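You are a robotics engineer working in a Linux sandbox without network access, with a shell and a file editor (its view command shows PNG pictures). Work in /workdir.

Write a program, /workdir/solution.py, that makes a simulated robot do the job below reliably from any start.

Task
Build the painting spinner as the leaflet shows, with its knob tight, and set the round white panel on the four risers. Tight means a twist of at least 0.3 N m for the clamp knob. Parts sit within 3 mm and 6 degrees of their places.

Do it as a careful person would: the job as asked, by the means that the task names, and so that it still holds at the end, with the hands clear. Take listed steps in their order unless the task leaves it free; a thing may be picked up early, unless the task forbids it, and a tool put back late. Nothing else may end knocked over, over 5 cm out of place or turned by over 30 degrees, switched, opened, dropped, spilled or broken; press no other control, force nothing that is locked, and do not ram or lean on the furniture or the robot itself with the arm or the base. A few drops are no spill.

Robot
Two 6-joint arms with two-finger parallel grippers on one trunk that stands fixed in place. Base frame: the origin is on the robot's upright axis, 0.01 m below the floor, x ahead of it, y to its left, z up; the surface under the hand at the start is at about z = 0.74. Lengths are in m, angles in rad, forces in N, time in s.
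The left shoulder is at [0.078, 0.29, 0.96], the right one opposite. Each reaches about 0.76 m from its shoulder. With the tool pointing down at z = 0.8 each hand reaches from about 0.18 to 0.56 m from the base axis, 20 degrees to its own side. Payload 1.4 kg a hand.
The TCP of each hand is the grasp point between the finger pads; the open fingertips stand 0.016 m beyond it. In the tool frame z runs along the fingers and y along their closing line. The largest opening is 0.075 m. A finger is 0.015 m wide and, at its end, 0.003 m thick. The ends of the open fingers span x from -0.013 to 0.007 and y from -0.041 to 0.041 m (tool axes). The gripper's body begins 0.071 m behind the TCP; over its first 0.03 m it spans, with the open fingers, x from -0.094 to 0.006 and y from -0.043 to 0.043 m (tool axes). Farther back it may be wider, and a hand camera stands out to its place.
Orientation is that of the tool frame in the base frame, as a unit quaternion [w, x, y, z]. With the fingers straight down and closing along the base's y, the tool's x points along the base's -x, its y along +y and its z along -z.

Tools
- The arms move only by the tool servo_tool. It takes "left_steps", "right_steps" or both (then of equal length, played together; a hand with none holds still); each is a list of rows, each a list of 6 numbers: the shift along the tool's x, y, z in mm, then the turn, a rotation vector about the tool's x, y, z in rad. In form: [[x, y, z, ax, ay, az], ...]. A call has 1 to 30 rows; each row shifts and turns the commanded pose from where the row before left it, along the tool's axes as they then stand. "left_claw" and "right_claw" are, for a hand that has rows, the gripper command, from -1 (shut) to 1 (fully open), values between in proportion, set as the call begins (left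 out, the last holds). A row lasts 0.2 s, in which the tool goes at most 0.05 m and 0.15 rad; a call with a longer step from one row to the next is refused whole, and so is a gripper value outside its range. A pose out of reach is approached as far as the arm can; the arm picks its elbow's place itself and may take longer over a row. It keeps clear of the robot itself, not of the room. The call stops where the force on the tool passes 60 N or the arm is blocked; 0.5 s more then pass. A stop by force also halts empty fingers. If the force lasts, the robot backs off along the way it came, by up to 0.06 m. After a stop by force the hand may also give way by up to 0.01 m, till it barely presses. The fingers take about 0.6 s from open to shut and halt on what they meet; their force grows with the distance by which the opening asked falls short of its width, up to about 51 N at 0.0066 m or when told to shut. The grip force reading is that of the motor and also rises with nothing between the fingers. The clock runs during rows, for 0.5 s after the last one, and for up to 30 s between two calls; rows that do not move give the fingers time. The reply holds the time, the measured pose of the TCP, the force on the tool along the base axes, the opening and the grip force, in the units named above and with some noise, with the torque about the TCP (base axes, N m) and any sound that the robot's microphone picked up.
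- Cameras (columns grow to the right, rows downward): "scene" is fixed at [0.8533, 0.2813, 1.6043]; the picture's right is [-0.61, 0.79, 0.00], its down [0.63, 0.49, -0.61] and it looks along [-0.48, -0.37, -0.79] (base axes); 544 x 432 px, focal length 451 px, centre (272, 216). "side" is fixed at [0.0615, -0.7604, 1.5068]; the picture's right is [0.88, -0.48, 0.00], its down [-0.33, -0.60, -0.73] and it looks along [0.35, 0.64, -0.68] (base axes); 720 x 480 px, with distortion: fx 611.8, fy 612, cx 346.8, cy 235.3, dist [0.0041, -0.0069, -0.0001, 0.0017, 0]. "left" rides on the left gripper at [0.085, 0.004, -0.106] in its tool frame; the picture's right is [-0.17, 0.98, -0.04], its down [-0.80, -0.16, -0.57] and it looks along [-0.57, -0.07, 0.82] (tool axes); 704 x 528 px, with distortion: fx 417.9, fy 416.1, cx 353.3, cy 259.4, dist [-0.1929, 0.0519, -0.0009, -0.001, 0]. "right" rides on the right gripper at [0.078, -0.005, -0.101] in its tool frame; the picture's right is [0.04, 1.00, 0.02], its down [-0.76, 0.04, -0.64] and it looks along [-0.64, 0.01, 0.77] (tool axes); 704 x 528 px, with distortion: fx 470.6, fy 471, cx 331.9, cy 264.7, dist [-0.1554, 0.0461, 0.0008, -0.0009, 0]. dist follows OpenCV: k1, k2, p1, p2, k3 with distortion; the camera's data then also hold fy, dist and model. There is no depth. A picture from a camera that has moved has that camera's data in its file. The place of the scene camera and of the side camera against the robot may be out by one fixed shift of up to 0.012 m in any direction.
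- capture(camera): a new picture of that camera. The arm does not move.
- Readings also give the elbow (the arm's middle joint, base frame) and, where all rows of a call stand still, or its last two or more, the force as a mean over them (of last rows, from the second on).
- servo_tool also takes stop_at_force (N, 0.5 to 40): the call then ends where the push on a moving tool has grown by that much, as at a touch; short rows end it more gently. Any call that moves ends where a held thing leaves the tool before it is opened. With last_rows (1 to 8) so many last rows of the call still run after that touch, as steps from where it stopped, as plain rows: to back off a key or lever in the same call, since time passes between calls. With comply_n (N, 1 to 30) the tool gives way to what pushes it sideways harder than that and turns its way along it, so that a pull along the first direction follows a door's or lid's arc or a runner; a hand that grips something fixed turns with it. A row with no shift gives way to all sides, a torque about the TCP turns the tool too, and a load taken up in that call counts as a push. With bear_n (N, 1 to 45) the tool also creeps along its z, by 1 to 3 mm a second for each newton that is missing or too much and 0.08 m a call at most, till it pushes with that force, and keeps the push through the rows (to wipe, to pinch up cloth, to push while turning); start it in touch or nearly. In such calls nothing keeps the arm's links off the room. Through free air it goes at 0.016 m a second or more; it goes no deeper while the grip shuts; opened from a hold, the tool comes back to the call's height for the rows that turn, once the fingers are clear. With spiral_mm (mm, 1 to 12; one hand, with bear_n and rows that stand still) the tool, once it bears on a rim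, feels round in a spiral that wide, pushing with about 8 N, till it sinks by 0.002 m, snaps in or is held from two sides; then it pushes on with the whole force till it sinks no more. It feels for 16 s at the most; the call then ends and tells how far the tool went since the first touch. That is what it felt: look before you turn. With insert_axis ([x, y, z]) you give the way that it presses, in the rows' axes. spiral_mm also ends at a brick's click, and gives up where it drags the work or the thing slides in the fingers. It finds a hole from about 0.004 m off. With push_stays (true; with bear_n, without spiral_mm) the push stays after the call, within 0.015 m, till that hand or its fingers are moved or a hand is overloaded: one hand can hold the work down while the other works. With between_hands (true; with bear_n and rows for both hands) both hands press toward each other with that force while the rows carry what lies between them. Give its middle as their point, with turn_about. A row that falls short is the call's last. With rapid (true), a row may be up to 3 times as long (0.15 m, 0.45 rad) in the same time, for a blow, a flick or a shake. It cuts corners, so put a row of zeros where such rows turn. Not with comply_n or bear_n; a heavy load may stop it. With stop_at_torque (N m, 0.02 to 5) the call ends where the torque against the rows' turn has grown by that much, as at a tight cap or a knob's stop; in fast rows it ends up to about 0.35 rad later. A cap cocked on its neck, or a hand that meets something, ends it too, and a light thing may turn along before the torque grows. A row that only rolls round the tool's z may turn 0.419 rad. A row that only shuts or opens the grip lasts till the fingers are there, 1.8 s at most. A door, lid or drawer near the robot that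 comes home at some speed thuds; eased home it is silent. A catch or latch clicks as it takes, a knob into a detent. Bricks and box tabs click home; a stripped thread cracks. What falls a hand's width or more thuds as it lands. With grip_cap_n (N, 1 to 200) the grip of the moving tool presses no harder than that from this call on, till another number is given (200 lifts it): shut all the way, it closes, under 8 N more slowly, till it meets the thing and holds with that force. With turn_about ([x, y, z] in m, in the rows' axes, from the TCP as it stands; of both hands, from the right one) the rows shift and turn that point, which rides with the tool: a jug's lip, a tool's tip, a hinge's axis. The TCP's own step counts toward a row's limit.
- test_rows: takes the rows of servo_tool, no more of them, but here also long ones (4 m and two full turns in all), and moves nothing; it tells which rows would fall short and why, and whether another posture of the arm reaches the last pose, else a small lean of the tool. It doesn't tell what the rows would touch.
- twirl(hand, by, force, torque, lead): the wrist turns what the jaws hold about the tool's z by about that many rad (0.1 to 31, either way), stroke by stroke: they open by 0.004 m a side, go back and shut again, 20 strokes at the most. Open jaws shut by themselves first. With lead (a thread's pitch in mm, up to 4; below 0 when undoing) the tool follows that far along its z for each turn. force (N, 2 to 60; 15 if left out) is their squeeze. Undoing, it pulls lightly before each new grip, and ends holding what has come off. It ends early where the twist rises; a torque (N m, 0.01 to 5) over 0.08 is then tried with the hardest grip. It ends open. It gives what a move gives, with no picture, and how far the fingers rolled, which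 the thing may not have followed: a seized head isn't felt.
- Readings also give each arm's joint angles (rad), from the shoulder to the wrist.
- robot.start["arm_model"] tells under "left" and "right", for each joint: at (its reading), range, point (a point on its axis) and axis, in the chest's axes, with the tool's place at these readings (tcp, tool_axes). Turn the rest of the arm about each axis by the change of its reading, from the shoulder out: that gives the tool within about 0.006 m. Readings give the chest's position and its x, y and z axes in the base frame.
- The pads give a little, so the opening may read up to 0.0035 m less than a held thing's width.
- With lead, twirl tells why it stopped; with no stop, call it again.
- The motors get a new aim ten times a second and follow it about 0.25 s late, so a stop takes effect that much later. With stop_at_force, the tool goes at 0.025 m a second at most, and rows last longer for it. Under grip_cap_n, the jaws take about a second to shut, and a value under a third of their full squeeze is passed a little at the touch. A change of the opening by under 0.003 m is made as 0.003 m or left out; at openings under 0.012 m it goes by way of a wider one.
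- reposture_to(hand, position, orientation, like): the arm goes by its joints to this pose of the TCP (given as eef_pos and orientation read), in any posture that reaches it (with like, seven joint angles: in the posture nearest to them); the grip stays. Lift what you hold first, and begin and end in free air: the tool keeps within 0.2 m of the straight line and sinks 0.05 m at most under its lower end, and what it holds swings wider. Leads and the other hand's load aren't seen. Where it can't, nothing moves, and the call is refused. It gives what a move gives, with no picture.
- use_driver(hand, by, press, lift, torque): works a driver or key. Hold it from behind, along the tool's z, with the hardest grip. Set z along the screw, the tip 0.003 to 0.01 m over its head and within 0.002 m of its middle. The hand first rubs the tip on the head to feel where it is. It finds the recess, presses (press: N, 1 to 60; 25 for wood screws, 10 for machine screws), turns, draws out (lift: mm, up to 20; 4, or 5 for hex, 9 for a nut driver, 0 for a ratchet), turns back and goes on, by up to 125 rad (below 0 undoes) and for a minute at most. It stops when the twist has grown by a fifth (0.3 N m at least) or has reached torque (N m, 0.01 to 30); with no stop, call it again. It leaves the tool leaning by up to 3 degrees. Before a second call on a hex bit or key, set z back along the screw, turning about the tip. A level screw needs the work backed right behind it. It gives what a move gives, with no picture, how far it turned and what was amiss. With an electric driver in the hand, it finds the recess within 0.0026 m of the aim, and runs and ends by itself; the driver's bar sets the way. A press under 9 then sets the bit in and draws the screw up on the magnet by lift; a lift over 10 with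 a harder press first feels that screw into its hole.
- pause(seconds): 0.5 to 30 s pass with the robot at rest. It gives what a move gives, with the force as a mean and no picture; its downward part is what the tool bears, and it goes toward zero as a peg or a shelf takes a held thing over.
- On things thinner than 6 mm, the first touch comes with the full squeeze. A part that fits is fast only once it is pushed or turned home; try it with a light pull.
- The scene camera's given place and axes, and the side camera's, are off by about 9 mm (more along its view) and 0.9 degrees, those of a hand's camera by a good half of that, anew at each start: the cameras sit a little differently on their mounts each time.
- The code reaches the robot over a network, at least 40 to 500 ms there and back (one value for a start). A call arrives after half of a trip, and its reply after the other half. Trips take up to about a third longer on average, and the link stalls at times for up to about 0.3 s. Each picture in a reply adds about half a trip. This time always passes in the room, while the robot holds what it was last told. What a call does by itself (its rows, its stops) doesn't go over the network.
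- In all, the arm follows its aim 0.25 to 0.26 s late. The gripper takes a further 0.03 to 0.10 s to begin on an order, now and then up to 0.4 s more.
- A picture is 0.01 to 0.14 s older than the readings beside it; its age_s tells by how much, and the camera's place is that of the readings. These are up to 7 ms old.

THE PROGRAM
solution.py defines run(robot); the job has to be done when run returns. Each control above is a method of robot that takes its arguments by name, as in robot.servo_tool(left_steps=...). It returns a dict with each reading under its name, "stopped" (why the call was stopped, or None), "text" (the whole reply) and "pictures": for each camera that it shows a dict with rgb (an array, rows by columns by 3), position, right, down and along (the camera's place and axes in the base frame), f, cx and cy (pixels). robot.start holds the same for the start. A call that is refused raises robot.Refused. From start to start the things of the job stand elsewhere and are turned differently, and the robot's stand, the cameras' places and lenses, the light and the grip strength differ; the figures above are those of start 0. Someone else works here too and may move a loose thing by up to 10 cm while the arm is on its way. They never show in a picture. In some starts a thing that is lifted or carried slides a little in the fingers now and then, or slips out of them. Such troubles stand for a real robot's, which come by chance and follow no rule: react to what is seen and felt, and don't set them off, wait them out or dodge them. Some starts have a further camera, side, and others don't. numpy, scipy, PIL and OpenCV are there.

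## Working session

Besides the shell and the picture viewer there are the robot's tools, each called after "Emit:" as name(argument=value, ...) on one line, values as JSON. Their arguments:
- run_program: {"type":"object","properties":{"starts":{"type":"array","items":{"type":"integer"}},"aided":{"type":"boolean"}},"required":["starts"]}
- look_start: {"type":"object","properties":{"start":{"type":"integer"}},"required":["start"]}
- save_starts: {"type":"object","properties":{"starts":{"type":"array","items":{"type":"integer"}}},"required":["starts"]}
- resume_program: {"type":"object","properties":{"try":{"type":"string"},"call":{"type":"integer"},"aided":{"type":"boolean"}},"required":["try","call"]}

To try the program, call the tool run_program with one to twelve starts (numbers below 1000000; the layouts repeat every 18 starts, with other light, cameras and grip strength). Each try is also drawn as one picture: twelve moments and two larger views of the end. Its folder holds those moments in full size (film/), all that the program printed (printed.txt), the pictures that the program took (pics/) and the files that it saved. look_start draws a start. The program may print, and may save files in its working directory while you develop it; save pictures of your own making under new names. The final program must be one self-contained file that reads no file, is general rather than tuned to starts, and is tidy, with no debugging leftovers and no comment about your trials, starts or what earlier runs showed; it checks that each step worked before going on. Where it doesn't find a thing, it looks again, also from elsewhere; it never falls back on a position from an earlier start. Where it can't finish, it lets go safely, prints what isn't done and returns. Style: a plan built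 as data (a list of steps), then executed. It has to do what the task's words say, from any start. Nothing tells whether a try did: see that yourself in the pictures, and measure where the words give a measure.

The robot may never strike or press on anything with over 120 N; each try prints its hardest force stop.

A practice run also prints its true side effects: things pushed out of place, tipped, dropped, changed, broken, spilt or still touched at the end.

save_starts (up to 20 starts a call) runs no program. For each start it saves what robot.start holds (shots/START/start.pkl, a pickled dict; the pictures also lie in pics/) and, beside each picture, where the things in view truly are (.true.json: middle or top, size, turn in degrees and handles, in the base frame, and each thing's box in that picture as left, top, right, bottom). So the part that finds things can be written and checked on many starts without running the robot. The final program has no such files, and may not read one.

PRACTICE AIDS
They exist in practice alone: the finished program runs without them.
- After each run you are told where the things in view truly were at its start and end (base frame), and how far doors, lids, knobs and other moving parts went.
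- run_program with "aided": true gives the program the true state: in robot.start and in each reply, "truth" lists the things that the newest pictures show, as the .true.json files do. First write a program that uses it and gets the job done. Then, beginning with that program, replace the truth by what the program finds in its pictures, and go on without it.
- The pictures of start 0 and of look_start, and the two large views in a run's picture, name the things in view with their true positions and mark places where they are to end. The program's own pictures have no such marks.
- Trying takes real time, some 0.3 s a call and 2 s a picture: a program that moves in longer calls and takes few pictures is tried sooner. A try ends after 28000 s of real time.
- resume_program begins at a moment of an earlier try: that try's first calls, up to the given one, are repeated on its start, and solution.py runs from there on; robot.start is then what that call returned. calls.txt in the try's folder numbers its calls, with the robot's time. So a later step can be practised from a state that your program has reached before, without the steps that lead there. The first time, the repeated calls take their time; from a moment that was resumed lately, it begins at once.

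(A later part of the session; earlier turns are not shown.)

View /tmp/a.png

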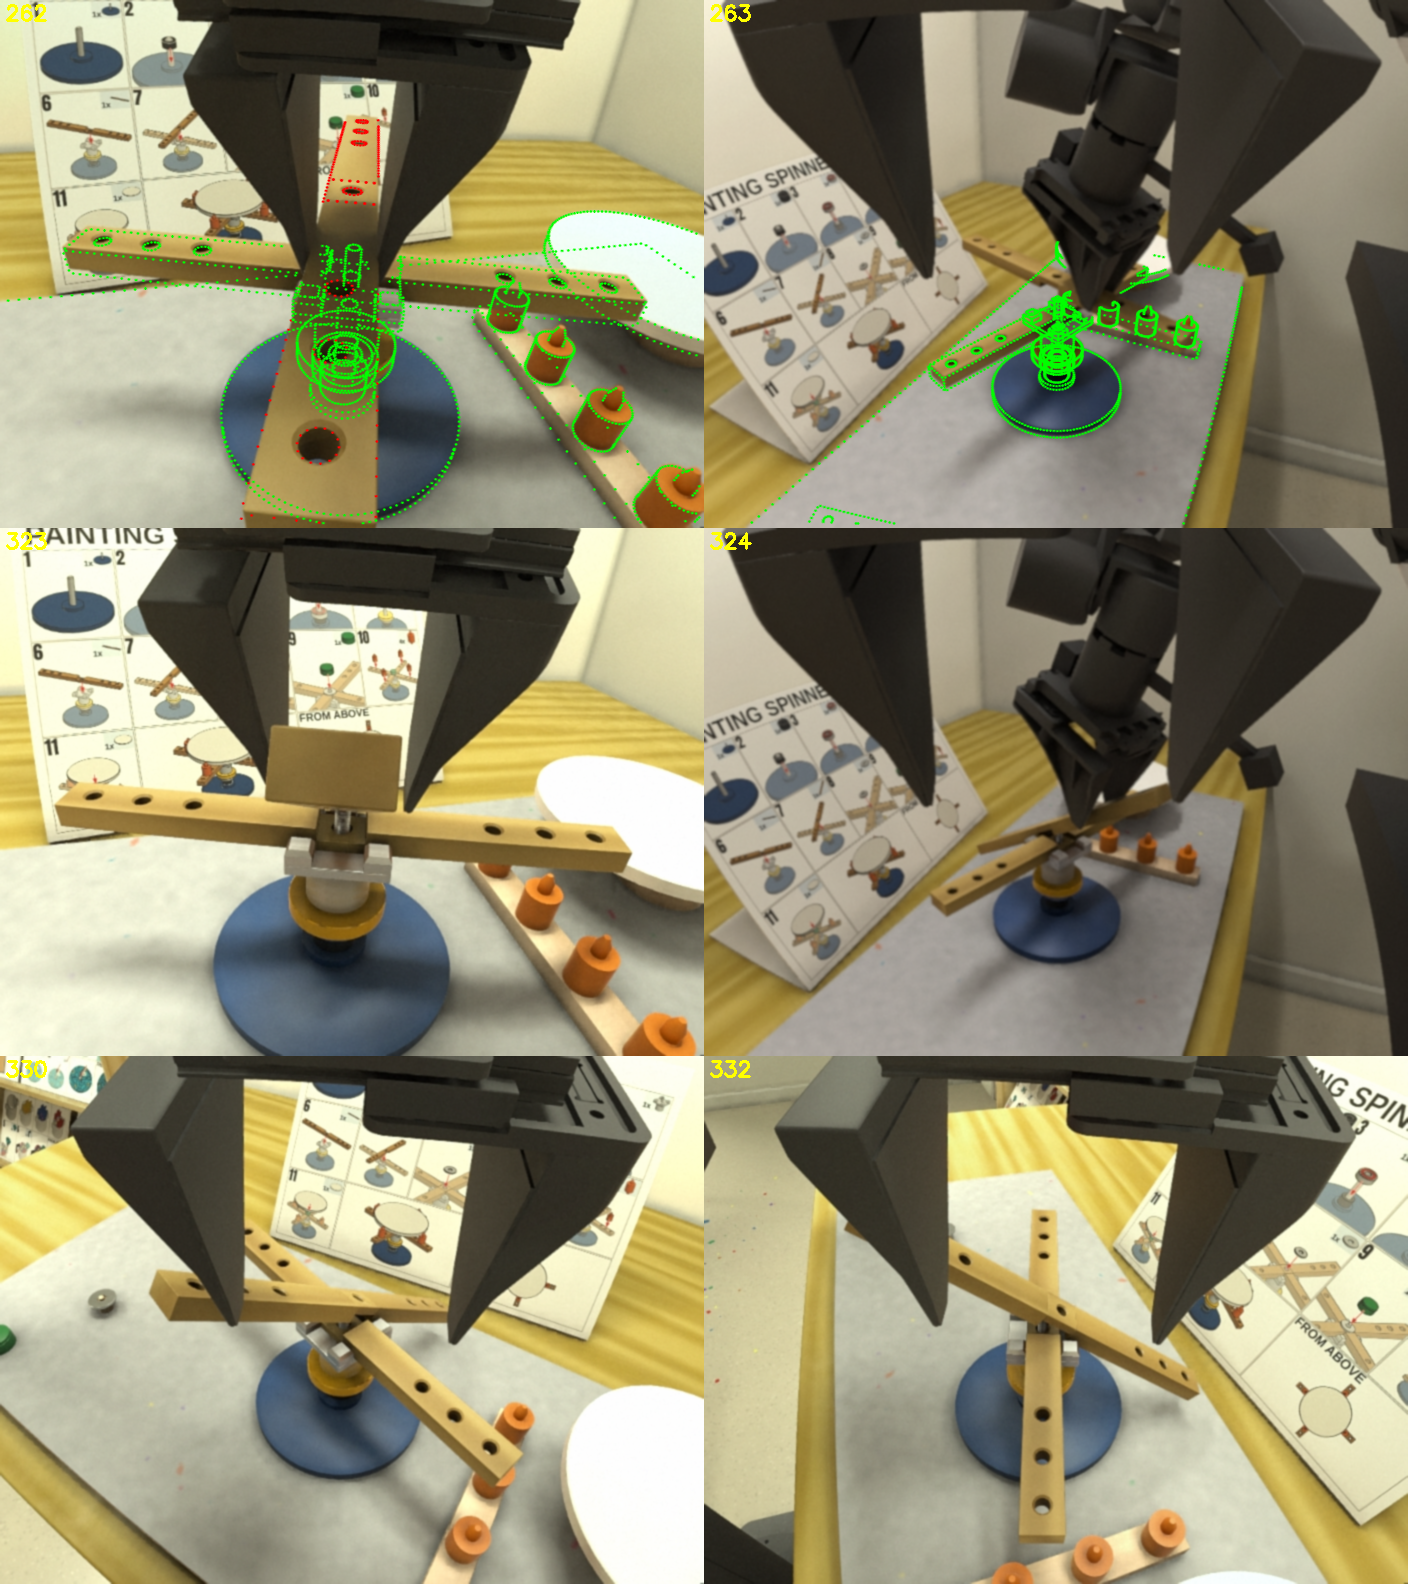

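```bash
cd /workdir && cat src/65_finder.py src/40_vision.py
```

```text
# ---------------------------------------------------------------- finding parts

def is_among(at, points):
    return any(norm(place(at) - point) < 20 for point in points)


class Finder(Bench):
    """Finds parts: likely spots by their colour, then their poses by their edges."""

    CELL = 3  # of the map of the table
    MAP = np.arange(-215, 270, CELL), np.arange(-560, 680, CELL)

    def tints(self, view):
        """A picture's colours against the board's, and how much there is of edges and of corners at each pixel."""
        pixels = view.project(carry(self.board, self.scale * grid(span(140, 20), span(400, 20), [0])))
        seen = view.shows(pixels)
        logs = np.log(view.image + 10)
        grey = np.median(sample(logs, pixels[seen]) if seen.sum() > 20 else logs.reshape(-1, 3), axis=0)
        edges = norm(cv2.morphologyEx(logs, cv2.MORPH_GRADIENT, np.ones((3, 3))), axis=2)
        corners = np.sqrt(cv2.cornerMinEigenVal(logs.mean(2), 9).clip(0))
        return packed(blur(np.dstack([logs - grey, ramp(edges, .1, .4), ramp(corners, .015, .07)]), 1.5))

    def table_map(self, views, cells, solids):
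        """The pictures' tints at the cells of the map, and how well each is seen past these solids."""
        total, weights = 0, 1e-6
        for view in views:
            if view.tints is None:
                view.tints = self.tints(view)
            pixels, nearness = view.project(cells), 300 / norm(cells - place(view.at), axis=1).clip(250)
            weight = sample(view.clear_of(solids, 6), pixels) / 255 * nearness ** 3
            total, weights = total + weight[:, None] * sample(view.tints, pixels), weights + weight
        size = len(self.MAP[0]), len(self.MAP[1])
        return (total.T / weights).reshape(-1, *size), weights.reshape(size).clip(0, .3) / .3

    def contrast(self, part, colour, seen, yaw):
        """How far a patch of the part's size stands out from all its sides, at each cell."""
        reach = part.shape.corners.max(0) + 2 if part.kind is ARM else norm(part.shape.corners[:, :2], axis=1).max()
        offsets = span(np.max(reach) + 15, self.CELL)
        local = carry(rolls(Z, -yaw), grid(offsets, offsets, [0]))
        beyond = (np.abs(local) - reach)[:, :2].max(1) if part.kind is ARM else norm(local, axis=1) - reach
        side = np.round(heading(local / reach) / (90 * DEG)) % 4
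        kernels = [beyond < 0] + [(beyond > 3) & (beyond < 13) & (side == i) for i in range(4)]
        both = np.dstack([colour * seen, seen]).astype(np.float32)
        sums = np.array([cv2.filter2D(both, -1, (k / k.sum()).reshape(len(offsets), -1)) for k in kernels])
        means = sums[..., 0] / (sums[..., 1] + .01)
        return (means[0] - .7 * means[1:].max(0) - .3 * means[1:].mean(0)) * sums[0, ..., 1] ** 2

    def holes(self, part, colour, seen, yaw):
        """How well an arm's row of holes shows, at each cell."""
        offsets = span(part.shape.size, self.CELL)
        local = np.abs(carry(rolls(Z, -yaw), grid(offsets, offsets, [0]))) / self.scale
        apart = norm(local[:, None] - np.outer((0, *ARM_HOLES), X), axis=2).min(1)
        holes, wood = apart < 6, (apart > 10) & (local[:, 1] < 5)
        kernel = (holes / holes.sum() - wood / wood.sum()).reshape(len(offsets), -1)
        return cv2.filter2D(np.float32(colour * seen), -1, kernel)

    def likely_spots(self, part, views, sign, count):
        """Place, yaw in degrees and merit of the spots that show most of a sign of the part."""
        spots, solids = [], [carry(at, corners) for shape, at in self.things([part]) for corners in shape.solids]
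        for floor in self.floors(part):
            top = floor - 2 + {HUB: HUB_PLATE, FOOT: 10, RISER: 20}.get(part.kind, part.height)
            cells = carry(self.board, grid(*self.MAP, [top - self.board[2, 3]]))
            higher = [corners for corners in solids if corners[:, 2].max() > top + 8]
            tints, seen = self.table_map(views, cells, higher)
            seen.flat[self.room_shape.distance(carry(inverse(self.board), cells)) < 3] = 0
            for yaw in range(0, 180, 3) if part.kind is ARM else (0,):
                merit = sign(part, part.kind.colour(Tints(*tints)), seen, yaw)
                peaks = np.flatnonzero((merit == cv2.dilate(merit, np.ones((15, 15)))) & (merit > .02))
                spots += [(cells[i], yaw + heading(self.board[:3, 0]) / DEG, merit.flat[i]) for i in peaks]
        chosen = []
        for spot in sorted(spots, key=lambda spot: -spot[2]):
            if len(chosen) < count and all(norm((spot[0] - other[0])[:2]) > 25 for other in chosen):
                chosen.append(spot)
        return chosen

    def floors(self, part):
        """The heights at which a part may lie: on the board, on the table, and on its stand or on something low."""
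        return self.board[2, 3] + self.scale * np.array([0, BOARD_LOW[2], PANEL_STAND if part.kind is PANEL else 13])

    def views_of(self, part, point, views, count=5):
        """The pictures that show most of what lies at a point."""
        ring = point + level(np.arange(12) * np.pi / 6) * part.shape.size * np.tile([.4, .9], 6)[:, None]
        worth = np.array([view.shows(view.project(ring)).mean() ** 2 / norm(place(view.at) - point) for view in views])
        return [views[i] for i in np.argsort(-worth)[:count] if worth[i] > .3 * worth.max()]

    def floors_at(self, part, point):
        """Those of the floors that there are near a point."""
        local = carry(inverse(self.board), point[None])[0] / self.scale
        beyond = np.maximum(BOARD_LOW - local, local - BOARD_HIGH)[:2].max()
        low = np.r_[point[:2], self.board[2, 3] + 8][None]
        on_top = any(shape.distance(carry(inverse(at), low))[0] < 7 for shape, at in self.things([part]))
        return self.floors(part)[[beyond < 20, beyond > -20, on_top or part.kind is PANEL]]

    def locate(self, part, views, point, yaw, odd):
        """The part's best pose near a point, out of the usual ones or the odd ones."""
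        views, others = self.views_of(part, point, views), self.things([part])
        flat, leaning = part.attitudes(yaw)
        choices = ([(part.odd_attitudes(yaw), leeway([5, 5, 2], 8), 1)] if odd else
                   [(flat, leeway([5, 5, .15], [.1, .1, 5]), 1.15), (leaning, leeway([5, 5, .5], 5), 1)])
        fits = []
        for height, (poses, freedom, favour) in product(self.floors_at(part, point), choices):
            poses = part.resting(pose(point) @ poses, height)
            guesses = scan(views[:3 if odd else 5], part.shape, poses, level_shifts(22, 2), others[:1])
            for guess in guesses[:12 if odd else 3]:
                found = fit(views, part.shape, guess, freedom, (8, 6) * odd + (4, 3, 2, 1.5), others)
                if not any(part.shape.cuts_into(raised(found.at, 1.5), *thing) for thing in others):
                    fits.append(((found.score * favour - .2) * np.sqrt(found.count), found))
        return rescored(views, part.shape, max(fits, key=lambda pair: pair[0])[1], others) if fits else None

    def spot(self, part, views, examined):
        """The best fit of a part anywhere in some pictures, or None, and whether it leaves no doubt.

        Poor fits don't count at the points that have been examined closely.
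        """
        best, most, sure = None, 0, False
        for odd, sign in product((False, True), (self.holes, self.contrast) if part.kind is ARM else (self.contrast,)):
            for point, yaw, merit in [] if sure else self.likely_spots(part, views, sign, 3 if odd else 6):
                found = merit / 2 + .65 > most and self.locate(part, views, point, yaw, odd)
                trace("  spot", part.kind.name, odd, point.round(), float(merit), found and (round(found.evidence, 2), found.count, int(found.witnesses)))  # dev
                if found and (found.evidence > .27 or not is_among(found.at, examined)):
                    worth = found.evidence + min(merit / 2, found.evidence) + .05 * min(found.witnesses, 3)
                    if worth > most:
                        best, most, sure = found, worth, worth > .62 and found.evidence > .3 and found.witnesses >= 3
        return best, sure

    def seek(self, part, views, last_chance=True):
        """Find a part in some pictures, with a closer look at what they leave in doubt; tells whether it was found."""
        examined = []
        while True:
            found, sure = self.spot(part, views, examined)
            seen_closely = found and is_among(found.at, examined)
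            if sure or seen_closely and last_chance:
                part.at, part.lost = found.at, False
                trace_fit("found", self.views_of(part, place(found.at), views)[:1], part, found, sure, [true_of(part.kind.name.split()[-1], found.at)])  # dev
                return True
            if not found or seen_closely or len(examined) > 3 * last_chance:
                return False
            examined.append(place(found.at))
            with suppress(NoWay):
                views = views + self.look_from_sides(place(found.at), 230 + part.shape.size)

    def confirm(self, part, views, guess, reach=6):
        """See whether a part lies about where it is expected, and note exactly where; tells whether it does."""
        views, others = self.views_of(part, place(guess), views), self.in_sight([part])
        if not views:
            return False
        near, far = (scan(views, part.shape, [guess], level_shifts(most, 1), others)[0] for most in (reach, 35))
        slant = .1 if abs(guess[2, 2]) > .995 else .5
        freedom = leeway([3, 3, .1], [slant, slant, 3])
        found, rival = (best_fit(views, part.shape, starts, freedom, others, (4, 3, 2, 1.5))
                        for starts in ([near], [far, *part.lookalikes(near)]))
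        trace_fit("confirm", views[:1], part, found, gap(found.at, guess)[:3], rival.score)  # dev
        least = .08 if part.kind is WASHER and len(views) == 1 else .18  # the washer is as grey as the board
        if found.score - 1 / np.sqrt(found.count + 1) < least:
            return False
        if rival.evidence > found.evidence + .1:
            if norm(place(rival.at) - place(guess)) > reach + 2:
                return False
            found = rival
        part.at, part.lost = found.at, False
        return True

    def search(self, part):
        """Look for a part where it was last, in its holder if that is near, round about, and then everywhere."""
        part.lost = True
        if part.at is not None:
            point = np.r_[place(part.at)[:2], self.floors(part)[2]]
            views = self.look_from_sides(point, 260 + part.shape.size)
            if part.home is not None and norm((place(part.home) - point)[:2]) < 80:
                self.confirm(part, views, part.home)
            if not part.lost or self.seek(part, views, last_chance=False):
                return
        views = self.look_round()
        if not (part.home is not None and self.confirm(part, views, part.home) or self.seek(part, views)):
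            raise Trouble(f"the {part.kind.name} is not to be seen")

    def take_stock(self):
        """Find the board and all parts of the kit; those that come in holders are sought there first."""
        self.parts = []
        views = self.survey()
        for kind, home in ((FOOT, 0 * Z), *((RISER, hole) for hole in RACK_HOLES), (WASHER, WASHER_PEG)):
            part = Part(kind, self.scale)
            part.home = self.board @ pose(self.scale * home + part.height / 2 * Z)
            self.parts.append(part)
            self.confirm(part, views, part.home)
        self.parts += [Part(kind, self.scale) for kind in (PANEL, KNOB, SHIELD, BEARING, ARM, ARM, HUB, COLLAR)]
        for part in sorted(self.parts, key=lambda part: part.kind is WASHER):
            if part.lost:
                self.seek(part, views)

# ---------------------------------------------------------------- vision

def packed(image):
    """An image in whole 128ths, which halves the memory that it takes."""
    return np.rint(image * 128).astype(np.int16)


def unpacked(image):
    return image / np.float32(128) if image.dtype == np.int16 else image


def sample(image, pixels):
    """The image's values between its pixels."""
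    flat = pixels.reshape(-1, 2).astype(np.float32)
    rows = np.resize(flat, (len(flat) // 1024 + 1, 1024, 2))
    values = unpacked(cv2.remap(image, rows, None, cv2.INTER_LINEAR))
    return values.reshape(-1, *image.shape[2:])[:len(flat)].reshape(pixels.shape[:-1] + image.shape[2:])


def in_batches(function, items):
    return np.concatenate([function(items[first:first + 500]) for first in range(0, len(items), 500)])


def blur(image, sigma):
    return cv2.GaussianBlur(image, (0, 0), sigma)


def ramp(values, zero, one):
    return np.clip((values - zero) / (one - zero), 0, 1)


class View:
    """A picture, and the pose of the camera that took it."""

    def __init__(self, picture):
        self.focal = np.array([picture["f"], picture.get("fy", picture["f"])])
        self.centre = np.array([picture["cx"], picture["cy"]])
        self.dist = np.array(picture.get("dist", np.zeros(5)), float)
        at = pose(np.array(picture["position"]) * 1000)
        at[:3, :3] = np.array([picture["right"], picture["down"], picture["along"]]).T
        self.at = twist(untwist(at))
        image = blur(np.asarray(picture["rgb"], np.float32), .7)
        self.clear = np.zeros(image.shape[:2], np.uint8)
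        self.clear[4:-4, 4:-4] = 255
        across, down = (cv2.Sobel(image, -1, *order) / 8 for order in ((1, 0), (0, 1)))
        a, b, c = dot(across, across), dot(across, down), dot(down, down)
        self.grain = float(np.sqrt(8 * np.percentile(a + c, 30) + 4))
        crest = cv2.dilate(a + c, np.ones((3, 3))) + self.grain ** 2
        slants = np.dstack([a - c, 2 * b]) / crest[..., None]
        self.colours, self.slants, self.soft_slants = packed(image), packed(slants), packed(blur(slants, 1.3))
        self.arm = self.read = self.tints = None

    @property
    def image(self):
        return unpacked(self.colours)

    def pixels(self, points):
        """Where points in the camera's frame show."""
        flat = np.clip(points[..., :2] / np.maximum(points[..., 2:], 1), -1.6, 1.6)
        square = dot(flat, flat)[..., None]
        k1, k2, p1, p2 = self.dist[:4]
        bent = (flat * (1 + square * (k1 + k2 * square)) + (square + 2 * flat ** 2) * [p2, p1]
                + 2 * flat[..., :1] * flat[..., 1:] * [p1, p2])
        return bent * self.focal + self.centre

    def project(self, points):
        return self.pixels(carry(inverse(self.at), points))

    def shows(self, pixels):
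        return sample(self.clear, pixels) > 252

    def clear_of(self, solids, margin=3):
        """Which pixels are left when these convex solids are masked out."""
        covered = np.zeros_like(self.clear)
        shares = np.linspace(0, 1, 7)[:, None, None, None]
        for corners in solids:
            points = carry(inverse(self.at), corners)
            if points[:, 2].min() < 150:
                points = (points + shares * (points[:, None] - points)).reshape(-1, 3)
            points = points[points[:, 2] > 25]
            if len(points) > 2:
                cv2.fillConvexPoly(covered, cv2.convexHull(self.pixels(points).round().astype(np.int32)), 255)
        return self.clear & ~cv2.dilate(covered, np.ones((3, 3)), iterations=margin)

    def mask(self, shape, at):
        self.clear = self.clear_of(carry(at, corners) for corners in shape.solids)

    def outline(self, shape, at, others=()):
        """The shape's edge points in sight, their pixels and the edges' normals there."""
        eye = place(self.at)[None]
        points, runs = shape.outline(carry(inverse(at), eye)[0])
        world = carry(at, points)
        pixels = self.project(world)
        seen = self.shows(pixels)
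        for other, where in others:
            sight = unit(world - eye)
            near = seen & (norm(np.cross(sight, place(where) - eye), axis=1) < other.size + 2)
            if near.any():
                back = inverse(where)
                seen[near] = ~other.hides(carry(back, world[near] - 3 * sight[near]), carry(back, eye)[0], .5)
        runs = unit(self.project(carry(at, points[seen] + .1 * runs[seen])) - pixels[seen])
        return points[seen], pixels[seen], runs[:, ::-1] * [1, -1]

    def edges(self, pixels, normals, reach):
        """The nearest edge along each normal, and how distinct it is (0 to 1)."""
        offsets = span(reach + 1, .5)
        line = pixels[:, None] + offsets[:, None] * normals[:, None]
        aside = normals[:, None, ::-1] * [1, -1]
        colours = sum(sample(self.colours, line + step * aside) for step in (-1, 0, 1)) / 3
        change, offsets = norm(colours[:, 2:] - colours[:, :-2], axis=2), offsets[2:-2]
        before, here, after = change[:, :-2], change[:, 1:-1], change[:, 2:]
        distinct = here ** 2 / (here ** 2 + self.grain ** 2)
        merit = (here > before) * (here >= after) * here / (here + 2 * self.grain) * np.exp(-(offsets / reach) ** 2)
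        best = np.arange(len(pixels)), merit.argmax(1)
        offset = offsets[best[1]] + .25 * (before - after)[best] / np.minimum((before - 2 * here + after)[best], -1e-6)
        found = merit[best] > 0
        return pixels + np.where(found, offset, 0)[:, None] * normals, found * distinct[best]

    def agreement(self, pixels, normals, slants=None):
        """How well the picture's edges run as these do, from -1 to 1."""
        doubled = np.c_[normals[:, 0] ** 2 - normals[:, 1] ** 2, 2 * normals[:, 0] * normals[:, 1]]
        return np.einsum("...ij,ij->...i", sample(self.slants if slants is None else slants, pixels), doubled)


def leeway(shifts, turns, frame=np.eye(4)):
    """How far a pose may be off along and about (degrees) a frame's axes."""
    return np.kron(np.eye(2), frame[:3, :3]) * np.r_[np.ones(3) * shifts, np.ones(3) * turns * DEG]


def lever(pivot, at):
    """Turns a nudge of one pose into the nudge of another that is fixed to it."""
    matrix = np.eye(6)
    matrix[:3, 3:] = np.cross(np.eye(3), place(at) - place(pivot)).T
    return matrix


@dataclass
class Fit:
    at: np.ndarray
    score: float  # mean agreement of the edges in sight
    count: int  # number of edge points in sight
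    witnesses: int  # number of pictures that agree
    certainty: np.ndarray  # information on a nudge of the pose

    @property
    def evidence(self):
        """The score, less what a few points may reach by chance."""
        return self.score - 2.5 / np.sqrt(self.count + 1)


def fit(views, shape, at, freedom, reaches=(3, 2, 1.5, 1.5), others=(), expected=None):
    """Pull a shape's edges onto the pictures' edges, within some freedom of the expected pose."""
    expected = at if expected is None else expected
    prior = np.linalg.inv(freedom @ freedom.T + 1e-10 * np.eye(6))
    small = np.array([.01] * 3 + [1e-4] * 3)
    for reach in reaches:
        matches = []
        for view in views:
            points, pixels, normals = view.outline(shape, at, others)
            matches.append((view, points, normals, *view.edges(pixels, normals, reach)))
        for _ in range(3):
            trials = nudged(at, np.vstack([np.zeros(6), np.diag(small)]))
            certainty, pull = np.zeros((6, 6)), prior @ gap(expected, at)
            for view, points, normals, found, distinct in matches:
                misses = dot(view.project(carry(trials, points)) - found, normals)
                slopes = (misses[1:] - misses[0]) / small[:, None]
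                weighted = slopes * distinct / (1 + (misses[0] * 2.5 / reach) ** 2) ** 2
                certainty += weighted @ slopes.T
                pull -= weighted @ misses[0]
            at = nudged(at, np.linalg.solve(certainty + prior, pull))
    marks = [view.agreement(*view.outline(shape, at, others)[1:]) for view in views]
    count, witnesses = sum(map(len, marks)), sum(mark.sum() > .2 * len(mark) + 8 for mark in marks)
    return Fit(at, float(sum(map(np.sum, marks)) / (count + 5)), count, witnesses, certainty)


def best_fit(views, shape, guesses, freedom, others=(), reaches=(6, 4, 3, 2, 1.5)):
    """The best of the fits that start from several guesses; the first guess is preferred a little."""
    fits = [fit(views, shape, guess, freedom, reaches, others) for guess in guesses]
    return max(fits, key=lambda found: found.evidence + .02 * (found is fits[0]))


def rescored(views, shape, found, others):
    """A fit with the score that it gets where each picture may be a little off."""
    fits = []
    for view in views:
        guess = scan([view], shape, [found.at], level_shifts(3, 1), others)[0]
        fits.append(best_fit([view], shape, [found.at, guess], leeway(1.5, .1), others, (3, 2, 1.5)))
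    scores, counts, witnesses = np.array([(each.score, each.count, each.witnesses) for each in fits]).T
    return replace(found, score=scores @ counts / (counts.sum() + 1), witnesses=witnesses.sum())


def scan(views, shape, poses, shifts, others=()):
    """Each pose under the shift that suits the pictures best, the best first."""
    results = []
    for at in poses:
        total, count = np.zeros(len(shifts)), 20
        for view in views:
            _, pixels, normals = view.outline(shape, at, others)
            moves = view.project(place(at) + shifts) - view.project(place(at)[None])
            total += in_batches(
                lambda some: view.agreement(pixels[::2] + some[:, None], normals[::2], view.soft_slants).sum(1), moves)
            count += len(pixels) / 2
        results.append((total.max() / count, pose(shifts[total.argmax()]) @ at))
    return [at for _, at in sorted(results, key=lambda result: -result[0])]


def blueness(view):
    image = view.image
    return (image[..., 2] - image[..., 0]) / (image.sum(2) + 12)


def spot_foot(views, height):
    """The likeliest place of the blue foot, and how much it stands out."""
    spots = grid(np.arange(250, 750, 8), np.arange(-450, 350, 8), [height])
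    ring = level(np.arange(12) * np.pi / 6)
    merit = np.zeros(len(spots))
    for view in views:
        inner, outer = (view.project(spots[:, None] + radius * ring) for radius in (40, 105))
        blue = blueness(view)
        step = sample(blue, inner) - np.percentile(sample(blue, outer), 75, axis=1)[:, None]
        merit += (np.clip(step / .15, -1, 1) * view.shows(inner)).mean(1).clip(0)
    return spots[merit.argmax()], merit.max()


def spot_board(view, at, scale, freedom):
    """The board's rough pose by its colours: bluer than the table, and less blue than its foot."""
    share = np.linspace(0, 1, 30)[:, None]
    top = grid(*zip(BOARD_LOW[:2], BOARD_HIGH[:2]), [0])[[0, 1, 3, 2]]
    sides = list(zip(top, np.roll(top, -1, 0)))
    ring = level(np.arange(50) * np.pi / 25)
    rim = scale * np.vstack([a + share * (b - a) for a, b in sides] + [FOOT_RADIUS * ring + 6 * Z])
    out = np.vstack([np.cross(Z, unit(b - a)) + 0 * share for a, b in sides] + [ring])
    blue, random = blur(blueness(view), 1.5), np.random.default_rng(0)
    mean, spread = np.zeros(6), np.eye(6)
    for apart in np.geomspace(30, 3, 12):
        draws = random.multivariate_normal(mean, spread, 500)
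        poses = nudged(at, draws @ freedom.T)
        inner, outer = (view.project(carry(poses, rim + sign * apart * out)) for sign in (-1, 1))
        step = np.tanh((sample(blue, inner) - sample(blue, outer)) / .08)
        merit = (step * (view.shows(inner) & view.shows(outer))).sum(1) - .3 * dot(draws, draws)
        best = draws[np.argsort(-merit)[:50]]
        mean, spread = best.mean(0), .75 * np.cov(best.T) + .25 * spread
    return nudged(at, freedom @ mean)


def fit_fingers(view, opening, tool):
    """The camera's pose on its gripper, from the outline of the fingers."""
    shape = hand_shape(opening)
    shape.faces = []
    shifts = grid(span(12, 1), span(12, 1), span(20, 1)) @ view.at[:3, :3].T
    points, _, normals = view.outline(shape, tool)
    dark = cv2.erode(view.image.max(2), np.ones((5, 5))) < 100
    points, slants = carry(tool, points[::2]), blur(unpacked(view.slants) * dark[..., None], 2)
    merit = in_batches(
        lambda some: view.agreement(view.project(points + some[:, None]), normals[::2], slants).sum(1), shifts)
    found = fit([view], shape, pose(shifts[merit.argmax()]) @ tool, leeway(5, .5), (5, 4, 3, 2, 2, 1.5))
    return inverse(found.at) @ view.at
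```

```bash
cd /workdir && cat src/70_hands.py src/90_run.py
```

```text
# ---------------------------------------------------------------- handling

APPROACH = 45  # length of the straight way to and from a grip
SPREADS = (20, 9)  # by how much the fingers open beyond a part's width, with room and without
EASY = 4  # the cost up to which a plan isn't worth improving


@dataclass
class Carry:
    """Which arm takes a part, by which grip, and to which pose."""
    cost: float = np.inf
    part: Part = None
    arm: Arm = None
    grip: np.ndarray = None
    goal: np.ndarray = None
    action: object = None  # the method that carries out a plan which only prepares for another
    second: object = None  # what the other arm does
    stroke: float = 0.  # how far the part can be turned at a time

    def __lt__(self, other):
        return self.cost < other.cost

    def __bool__(self):
        return bool(self.cost < np.inf)


class Hands(Finder):
    """Takes parts and puts them down."""

    unrest = 0.  # by how much costs are shaken, so that another try goes another way
    random = np.random.default_rng(0)
    THROAT = throat_shape()

    # ---- planning

    def strain(self, arm, tools, rise, most_lean=62 * DEG):
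        """How awkward these tool poses are, with the ways back and up from them; inf if out of reach."""
        lean = np.pi - tilt(tools)
        costs, near = np.full(lean.shape, np.inf), lean < most_lean
        near[near] = arm.slack(arm.joints(tools[near])) > -.09
        if near.any():
            read = arm.reading(tools[near])
            slack = arm.slack(arm.joints(np.stack([read, raised(read, rise), backed(read, APPROACH)]))).min(0)
            costs[near] = np.where(slack > .05, 3 * ramp(slack, .35, .05) ** 2, np.inf)
        slant = (lean / (50 * DEG)) ** 2 + 2 * ramp(lean, 40 * DEG, 60 * DEG)
        return costs + slant + self.unrest * self.random.random(costs.shape)

    def spindles(self):
        """The parts onto which others are slipped."""
        return [part for part in self.parts if part.kind in (FOOT, HUB)]

    def pinches(self, part, tools):
        """Whether another part reaches in between the fingers at these poses."""
        others = self.things([part, *self.spindles()])[1:]
        return any(self.THROAT.apart(tools, *thing, 8.).min() < 8 for thing in others)

    def squeeze(self, arm, part, at, grip):
        """How tight it is round the open hand at a grip (inf if it doesn't fit), and how far it may open."""
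        tools = np.concatenate([raised(at @ grip, [3, 13, 28]), backed(raised(at @ grip, 3), [20, APPROACH])])
        room = min(self.room_for(arm.body, tools, [part]).min(),
                   arm.body.distance(carry(inverse(grip), part.shape.skin)).min())
        options = [(np.inf, part.width(grip) + SPREADS[-1])]
        for penalty, spread in enumerate(SPREADS) if room > 4 and not self.pinches(part, tools[:3]) else ():
            opening = min(part.width(grip) + spread, FULL_OPENING)
            gaps = self.room_at(arm, tools, opening, [part])
            cost = 2 * penalty + 1.5 * ramp(gaps[0], 4.5, 2) + 3 * ramp(gaps[1:].min(), 12, 2) ** 2
            if gaps.min() > 2:
                options.append((cost + 2 * ramp(room, 30, 4) ** 2, opening))
            if gaps.min() > 2 and cost < 2 or gaps.min() < -4:
                break
        return min(options)

    def hidden(self, arm, part, at, grip):
        """The share of a part that other things hide from the camera as the hand comes to a grip."""
        points, eye = carry(at, part.shape.skin[::5]), place(backed(at @ grip, APPROACH) @ arm.lens)
        hidden = [shape.hides(carry(inverse(where), points), carry(inverse(where), eye[None])[0], -1)
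                  for shape, where in self.things([part]) if where[2, 3] > at[2, 3] + 15]
        return np.any(hidden, axis=0).mean()

    def takings(self, part, at=None, shallow=False):
        """For each arm that can take a part: the arm, its grips and their costs."""
        if at is None and self.holder(part):
            return [(self.holder(part), self.holder(part).grip[None], np.zeros(1))]
        at, (grips, drawbacks), found = part.at if at is None else at, part.grips(shallow), []
        for arm in self.arms:
            costs = drawbacks[:, None] + self.strain(arm, at @ grips, 25) + 4 * np.abs((at @ grips)[..., 2, 1])
            choices = []
            for row, row_costs in zip(grips, costs):
                index, cost = cheapest(row_costs, lambda i: self.squeeze(arm, part, at, row[i])[0])
                if index:
                    choices.append((row[index], cost + 3 * self.hidden(arm, part, at, row[index])))
            if choices:
                found.append((arm, *map(np.array, zip(*choices))))
        return found if found or shallow or part.kind not in (COLLAR, KNOB) else self.takings(part, at, True)

    def plan(self, part, takings, goals, rise, clear_of=()):
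        """The easiest way to lower a part to one of some goals; goals(arm, grips) gives their poses and costs."""
        best = Carry()
        for arm, grips, costs in takings:
            poses, extra = goals(arm, grips)
            poses = np.broadcast_to(poses, (len(poses), *grips.shape))

            def tightness(i, j):
                if any(part.shape.apart(poses[i, j][None], *thing)[0] < 12 for thing in clear_of):
                    return np.inf
                return self.squeeze(arm, part, poses[i, j], grips[j])[0]

            index, cost = cheapest(costs + extra + self.strain(arm, poses @ grips, rise), tightness, 80)
            if cost < best.cost:
                best = Carry(cost, part, arm, grips[index[1]], poses[index].copy())
        return best

    def plan_to(self, part, seats, rise, takings=None, costs=0.):
        takings = self.takings(part) if takings is None else takings
        return self.plan(part, takings, lambda *_: (seats[:, None], np.reshape(costs, (-1, 1))), rise)

    def free_spots(self, part):
        """Clear spots on the board, those in easy reach of both arms first."""
        spots = carry(self.board, self.scale * grid(np.arange(-135, 120, 15), np.arange(-60, 390, 15), [0]))
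        room = np.min([shape.distance(carry(inverse(at), spots + 8 * Z)) for shape, at in self.things([part])[1:]]
                      + [norm(spots - self.on_board(WASHER_PEG), axis=1) - 15], axis=0) - min(part.shape.size, 30)
        reach = np.max([norm((spots - arm.root)[:, :2], axis=1) for arm in self.arms], axis=0)
        chosen = []
        for i in np.argsort(reach + 4 * (45 - room).clip(0) + 2 * (320 - spots[:, 0]).clip(0)):
            if room[i] > 15 and all(norm(spots[i] - other) > 50 for other in chosen):
                chosen.append(spots[i])
        return chosen[:10]

    def plan_aside(self, part, onward=lambda at: 0., may_topple=False):
        """The easiest way to put a part on a clear spot; onward(pose) tells what it costs to go on from there."""
        def goals(arm, grips):
            yaw, pitch = grid(heading(spot - arm.root) + span(105, 15) * DEG, span(56, 8) * DEG).T
            poses = pointing(yaw, pitch)[:, None] @ inverse(grips)
            poses[..., :3, 3] = spot
            poses, lean = part.resting(poses, spot[2]), np.abs(tilt(poses) - lie)
            drop = (spot[2] + .5 - carry(poses @ grips, FINGER[1:3])[..., 2].min(-1)).clip(0, 10)
            poses = raised(poses, drop)
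            corners = carry(inverse(self.board) @ poses, part.shape.corners) / self.scale
            fine = (((corners > BOARD_LOW - 15) & (corners < BOARD_HIGH + 15))[..., :2].all((-1, -2))
                    & (carry(poses @ grips, arm.body.corners)[..., 2].min(-1) > spot[2] + 2)
                    & ((lean < part.steady_lean()) | may_topple))
            averted = np.abs(wrap(heading(poses[..., :3, 2]) - heading(arm.root - spot)))
            return poses, np.where(fine, drop + lean / (5 * DEG) + np.sin(lie) * (4 + 6 * averted), np.inf)

        best, takings = Carry(), self.takings(part)
        for tried, spot in enumerate(self.free_spots(part)):
            for lie in part.lies():
                plan = self.plan(part, takings, goals, 25, self.things([part])[1:])
                if plan < best:
                    cost = plan.cost + 1 + onward(part.settled(plan.goal, spot[2]))
                    best = min(best, replace(plan, cost=cost, action=self.set_aside))
            if best and tried >= 2:
                break
        return best

    def plan_drag(self, part):
        """The easiest way to draw a part along under the shut fingertips, to where it can be taken."""
        if self.holder(part) or abs(part.at[2, 2]) < .99:
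            return Carry()
        distance, direction = grid((20, 45, 90), heading(self.board[:3, 0]) + np.arange(8) * 45 * DEG).T
        goals = pose(distance[:, None] * level(direction)) @ part.at
        tools = pointing(*grid(np.arange(24) * 15 * DEG, span(48, 8) * DEG).T) @ pose(-PAD)
        tools = pose(place(part.at)) @ raised(tools, part.height / 2 - carry(tools, FINGER[1:3])[..., 2].min(1))
        grips, plans = inverse(part.at) @ tools, [Carry()]
        for goal in goals[self.board_shape.distance(carry(inverse(self.board), place(goals))) < 50]:
            way = nudged(raised(part.at, 3), np.linspace(0, 1, 6)[:, None] * gap(goal, part.at))
            if goal[0, 3] > 230 and self.room_for(part.shape, way, [part]).min() > -1.5:
                onward = min((costs.min() for *_, costs in self.takings(part, goal)), default=np.inf)
                for arm in self.arms if onward < np.inf else ():
                    index, cost = cheapest(self.strain(arm, way[[0, -1], None] @ grips, 35).max(0), lambda i: (
                        0 if self.room_at(arm, way @ grips[i], 0, [part]).min() > 5 else np.inf))
                    if index:
                        plans.append(Carry(cost + onward + 8, part, arm, grips[index], goal, self.drag))
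        return min(plans)

    def plan_pass(self, part, seats):
        """How one hand can pass a part to the other, so that it is then the right way up for these seats."""
        poses = pose(self.random.uniform((300, -80, 170), (450, 80, 290), (2500, 3)) + self.board[2, 3] * Z,
                     Rotation.from_quat(self.random.normal(size=(2500, 4))).as_rotvec())
        poses = poses[(self.room_for(part.shape, poses, [part]) > 30)
                      & (part.shape.apart(poses, self.TRUNK, np.eye(4)) > 20)]
        wanted = part.grips()[0].reshape(-1, 4, 4)
        wanted = wanted[tilt(seats[0] @ wanted) > 135 * DEG]
        best = Carry()
        for giver, grips, costs in self.takings(part):
            taker = self.other(giver)
            giving = costs + self.strain(giver, poses[:, None] @ grips, 0, 100 * DEG)
            taking = (in_batches(lambda some: self.strain(taker, some[:, None] @ wanted, 0, 100 * DEG), poses)
                      + self.strain(taker, seats[:, None] @ wanted, 45).min(0).clip(0, 5))
            side_by_side = norm(place(grips)[:, None] - place(wanted), axis=2) > 80
            rows = np.argsort(giving.min(1) + taking.min(1))[:60]

            def tightness(row, i, j):
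                at = poses[rows[row]]
                tools = backed(at @ wanted[j], [0, APPROACH])
                hand, q = taker.hand(part.width(wanted[j]) + SPREADS[0]), taker.joints(taker.reading(tools))
                room = min(self.room_between(taker, q, [], at @ grips[i]).min(),
                           hand.apart(tools, giver.hand(45), at @ grips[i]).min(),
                           self.room_at(giver, (at @ grips[i])[None], 45, [part])[0])
                return 3 * ramp(room, 40, 15) + self.squeeze(taker, part, at, wanted[j])[0] if room > 15 else np.inf

            both = giving[rows, :, None] + taking[rows, None] + np.where(side_by_side, 0, np.inf)
            index, cost = cheapest(both, tightness, 400)
            if cost < best.cost:
                taking = Carry(cost, part, taker, wanted[index[2]], poses[rows[index[0]]])
                best = Carry(cost, part, giver, grips[index[1]], taking.goal, self.turn_over, taking)
        return best

    # ---- doing

    def holder(self, part):
        return next((arm for arm in self.arms if arm.load is part), None)

    def sight_load(self, arm, views):
        """Note how the part sits in the fingers, where it may have slid or swung; tells whether it was seen.

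        One picture tells the part's distance poorly, so it may change that only a little.
        """
        part, expected = arm.load, arm.load_at
        if not arm.holds():
            raise Trouble(f"the {part.kind.name} is not between the fingers")
        swings = about(place(arm.at @ pose(PAD)), np.outer(span(24, 3) * DEG, arm.at[:3, 1])) @ expected
        slid = scan(views, part.shape, swings, grid(span(12, 1), [0], span(12, 1)) @ arm.at[:3, :3].T)
        found = best_fit(views, part.shape, [expected, slid[0], *swings[[6, 7, 9, 10]], *part.lookalikes(expected)],
                         leeway([2, .8, 2], [.8, 3, .8], arm.at), self.things(), (10, 6, 4, 3, 2, 1.5))
        trace_fit("held", views, part, found, arm.at[:3, :3].T @ gap(found.at, expected).reshape(2, 3).T * [1, 1 / DEG])  # dev
        change, ray = gap(found.at, expected)[:3], unit(place(expected) - place(views[0].at))
        seen = found.score > .27 + .1 * ramp(norm(change), 8, 20)
        if seen:
            along, likely = dot(change, ray), .7 + 1.5 * norm(np.cross(change, ray)) if found.witnesses < 2 else np.inf
            arm.grip = inverse(pose((np.clip(along, -likely, likely) - along) * ray) @ found.at) @ arm.at
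        return seen

    def watch(self, arm, tools):
        """Bring the free hand's camera to where it sees this hand's load from the side, clear of these tool poses."""
        watcher, middle = self.other(arm), place(arm.load_at)
        skin = carry(inverse(arm.grip), arm.load.shape.skin)

        def drawback(tool):
            q, eye = watcher.joints(watcher.reading(tool))[None], place(tool @ watcher.lens)
            if any(self.room_between(watcher, q, [(watcher.hand(), tool[None])], at)[0] < 30 for at in tools):
                return np.inf
            between = heading(middle - eye) - heading(middle - place(arm.at @ arm.lens))
            hidden = arm.hand().hides(skin, carry(inverse(arm.at), eye[None])[0], 3).mean()
            return 1.5 / ((1 - hidden) * np.sin(between) ** 2 + .05)

        watcher.open(FULL_OPENING)
        self.face(watcher, middle - 15 * Z, 290 + arm.load.shape.size / 2, 0, 10, drawback)

    def approach(self, part, arm, grip, opening):
        """Bring the fingers near a part, after a last look at it."""
        self.park(self.other(arm))
        arm.open(max(opening, 50))
        self.travel(arm, backed(part.at @ grip, APPROACH))
        self.refresh(part, self.look(arm))
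        arm.open(opening)
        arm.glide(backed(part.at @ grip, 25))

    def reach_for(self, part, arm, grip):
        """Bring the open fingers round a part."""
        self.approach(part, arm, grip, self.squeeze(arm, part, part.at, grip)[1])
        arm.glide(raised(part.at @ grip, 3))
        arm.settle(part.at @ grip, 1)

    def refresh(self, part, view):
        if not self.confirm(part, [view], part.at):
            part.lost = True
            raise Trouble(f"the {part.kind.name} is not where it was")

    def close_on(self, part, arm, grip):
        arm.open(0)
        trace("gripped", arm.opening, part.width(grip), gap(part.at @ grip, arm.at))  # dev
        if not arm.holds(part.width(grip)):
            part.lost = not self.holder(part)
            raise Trouble(f"the fingers missed the {part.kind.name}")
        arm.load, arm.grip_is_bad = part, False
        arm.grip = grip @ twist(untwist(inverse(part.at @ grip) @ arm.at) * [1, 0, 1, 0, 1, 0])

    def take(self, plan):
        """Grip a part and lift it, unless it is in the hand already."""
        part, arm, grip = plan.part, plan.arm, plan.grip
        trace("take", part.kind.name, arm.side, plan.cost, "lean", 180 - tilt(part.at @ grip) / DEG, 180 - tilt(plan.goal @ grip) / DEG)  # dev
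        if arm.load is part:
            return
        self.reach_for(part, arm, grip)
        self.close_on(part, arm, grip)
        arm.glide(raised(arm.at, self.lift_for(part)), 8)
        self.sight_load(arm, [self.look(arm, at_load=True)])

    def let_go(self, arm, rise=35):
        """Ease off, open the fingers and lift the hand clear."""
        part, tool = arm.load, arm.at
        part.at, arm.load = arm.load_at, None
        if norm(place(arm.aim) - place(arm.read)) > 3:
            arm.push(tool)
        arm.open(self.squeeze(arm, part, part.at, arm.grip)[1])
        arm.glide(raised(tool, rise))

    def set_aside(self, plan):
        """Put a part on the board, and see how it has come to lie."""
        part, arm = plan.part, plan.arm
        self.take(plan)
        tool, doubt = plan.goal @ plan.grip, 25 * arm.grip_is_bad
        self.park(self.other(arm))
        self.travel(arm, raised(tool, 25 + doubt))
        seen = self.sight_load(arm, [self.look(arm, at_load=True)])
        tool = part.resting(tool @ inverse(arm.grip), self.board[2, 3]) @ arm.grip
        if seen:
            arm.glide(raised(tool, 7))
        arm.sink(tool, 1)
        self.let_go(arm)
        settled = part.settled(part.at, self.board[2, 3])
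        steady = seen and abs(tilt(settled) - tilt(part.at)) <= 14 * DEG
        if not (steady and self.confirm(part, [self.look(arm)], settled)):
            self.search(part)

    def drag(self, plan):
        """Draw a part along under the shut fingertips, and see where it has got to."""
        part, arm = plan.part, plan.arm
        self.approach(part, arm, plan.grip, 0)
        arm.settle(raised(part.at @ plan.grip, 5), 1)
        arm.sink(part.at @ plan.grip, -4)
        arm.sweep(lambda share: pose(share * (place(plan.goal) - place(part.at))) @ arm.aim, 4)
        arm.glide(raised(arm.at, 35))
        self.search(part)

    def turn_over(self, giving):
        """Turn a part the right way up by passing it from one hand to the other."""
        taking = giving.second
        part, giver, taker = giving.part, giving.arm, taking.arm
        self.take(giving)
        self.park(taker)
        self.travel(giver, giving.goal @ giver.grip)
        taker.open(part.width(taking.grip) + SPREADS[0])
        self.travel(taker, backed(giver.load_at @ taking.grip, APPROACH))
        views, expected = [self.look(taker, at_load=True)], giver.load_at
        guess = scan(views, part.shape, [expected], grid(*[span(8, 1)] * 3))[0]
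        found = best_fit(views, part.shape, [expected, guess], leeway(4, 1.5), (), (14, 10, 6, 4, 3, 2))
        trace_fit("passed", views, part, found, gap(found.at, expected) * [1, 1, 1, 57, 57, 57])  # dev
        part.at = found.at if found.score > .3 else expected
        taker.glide(backed(part.at @ taking.grip, 25))
        taker.settle(part.at @ taking.grip, 1)
        self.close_on(part, taker, taking.grip)
        giver.load = None
        giver.open(giver.opening + SPREADS[0])
        giver.glide(backed(giver.at, APPROACH))
        self.park(giver)
        self.sight_load(taker, [self.look(taker, at_load=True)])

    def lift_for(self, part):
        """How far a part has to be lifted straight to come free."""
        lifts = np.arange(25, 90, 10)
        free = self.room_for(part.shape, raised(part.at, lifts), [part]) > 6
        return lifts[free.argmax()]

    def withdraw(self, arm):
        """Bring the hand out of whatever is round it, by the freest straight way that doesn't run into anything."""
        ends = np.concatenate([raised(arm.at, [75, 50]), backed(raised(arm.at, [20, 0]), 50), raised(arm.at, [25])])
        ends, ways = ends[arm.slack(arm.joints(arm.reading(ends))) > .02], []
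        for end in ends:
            tools = nudged(arm.at, np.linspace(0, 1, 11)[:, None] * gap(end, arm.at))
            q = arm.joints(arm.reading(tools))
            gaps = np.minimum(self.room_at(arm, tools), self.room_between(arm, q, [(arm.hand(), tools)]))
            if arm.load:
                gaps = np.minimum(gaps, self.room_for(arm.load.shape, tools @ inverse(arm.grip), self.spindles()))
            straight_up = norm((place(end) - place(arm.at))[:2]) < 1
            if (straight_up if arm.load else gaps[0] < 20) and gaps.min() > min(gaps[0], 4) - 3:
                ways.append((gaps.clip(None, 10).sum().round(), end))
        if ways:
            arm.glide(max(ways, key=lambda way: way[0])[1])


# ---------------------------------------------------------------- the job

PLAN = [
    ("find the parts", Builder.take_stock),
    ("put the spacer collar on the spindle", Builder.fit_part, COLLAR),
    ("put the ball bearing on the collar", Builder.fit_part, BEARING),
    ("put the drip shield on the bearing", Builder.fit_part, SHIELD),
    ("put the hub on the spindle", Builder.fit_part, HUB),
    ("lay an arm in the hub, notch up", Builder.fit_part, ARM),
    ("lay the other arm across it, notch down", Builder.fit_part, ARM),
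    ("put the washer on the stud", Builder.fit_part, WASHER),
    ("screw the clamp knob tight", Builder.screw_on_knob),
    *[(f"set riser {number} in its arm's middle hole", Builder.fit_part, RISER) for number in (1, 2, 3, 4)],
    ("see that all four risers stand", Builder.check_risers),
    ("lay the panel on the risers", Builder.lay_panel),
]
ATTEMPTS = 9


def carry_out(builder, words, action, *arguments):
    """Do one step, trying again after trouble; tells whether it was done."""
    builder.unrest = 0.
    for attempt in range(ATTEMPTS):
        try:
            if attempt:
                builder.recover()
            action(builder, *arguments)
            return True
        except (Trouble, builder.robot.Refused) as trouble:
            trace("TROUBLE", words, trouble, [f.name for f in _tb.extract_tb(trouble.__traceback__)][1:])  # dev
            checkpoint(builder, "trouble")  # dev
            print(f"Could not yet {words}: {trouble}")
    return False


def run(robot):
    robot = _Robot(robot)  # dev
    if STATE: return resume(robot)  # dev
    builder, steps = Builder(robot), list(PLAN)
    while steps and carry_out(builder, *steps[0]):
        steps.pop(0)
        builder.done = len(PLAN) - len(steps); checkpoint(builder, PLAN[builder.done - 1][0])  # dev
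    builder.finish()
    print("Not done: " + "; ".join(step[0] for step in steps) if steps else "The spinner is built.")
```

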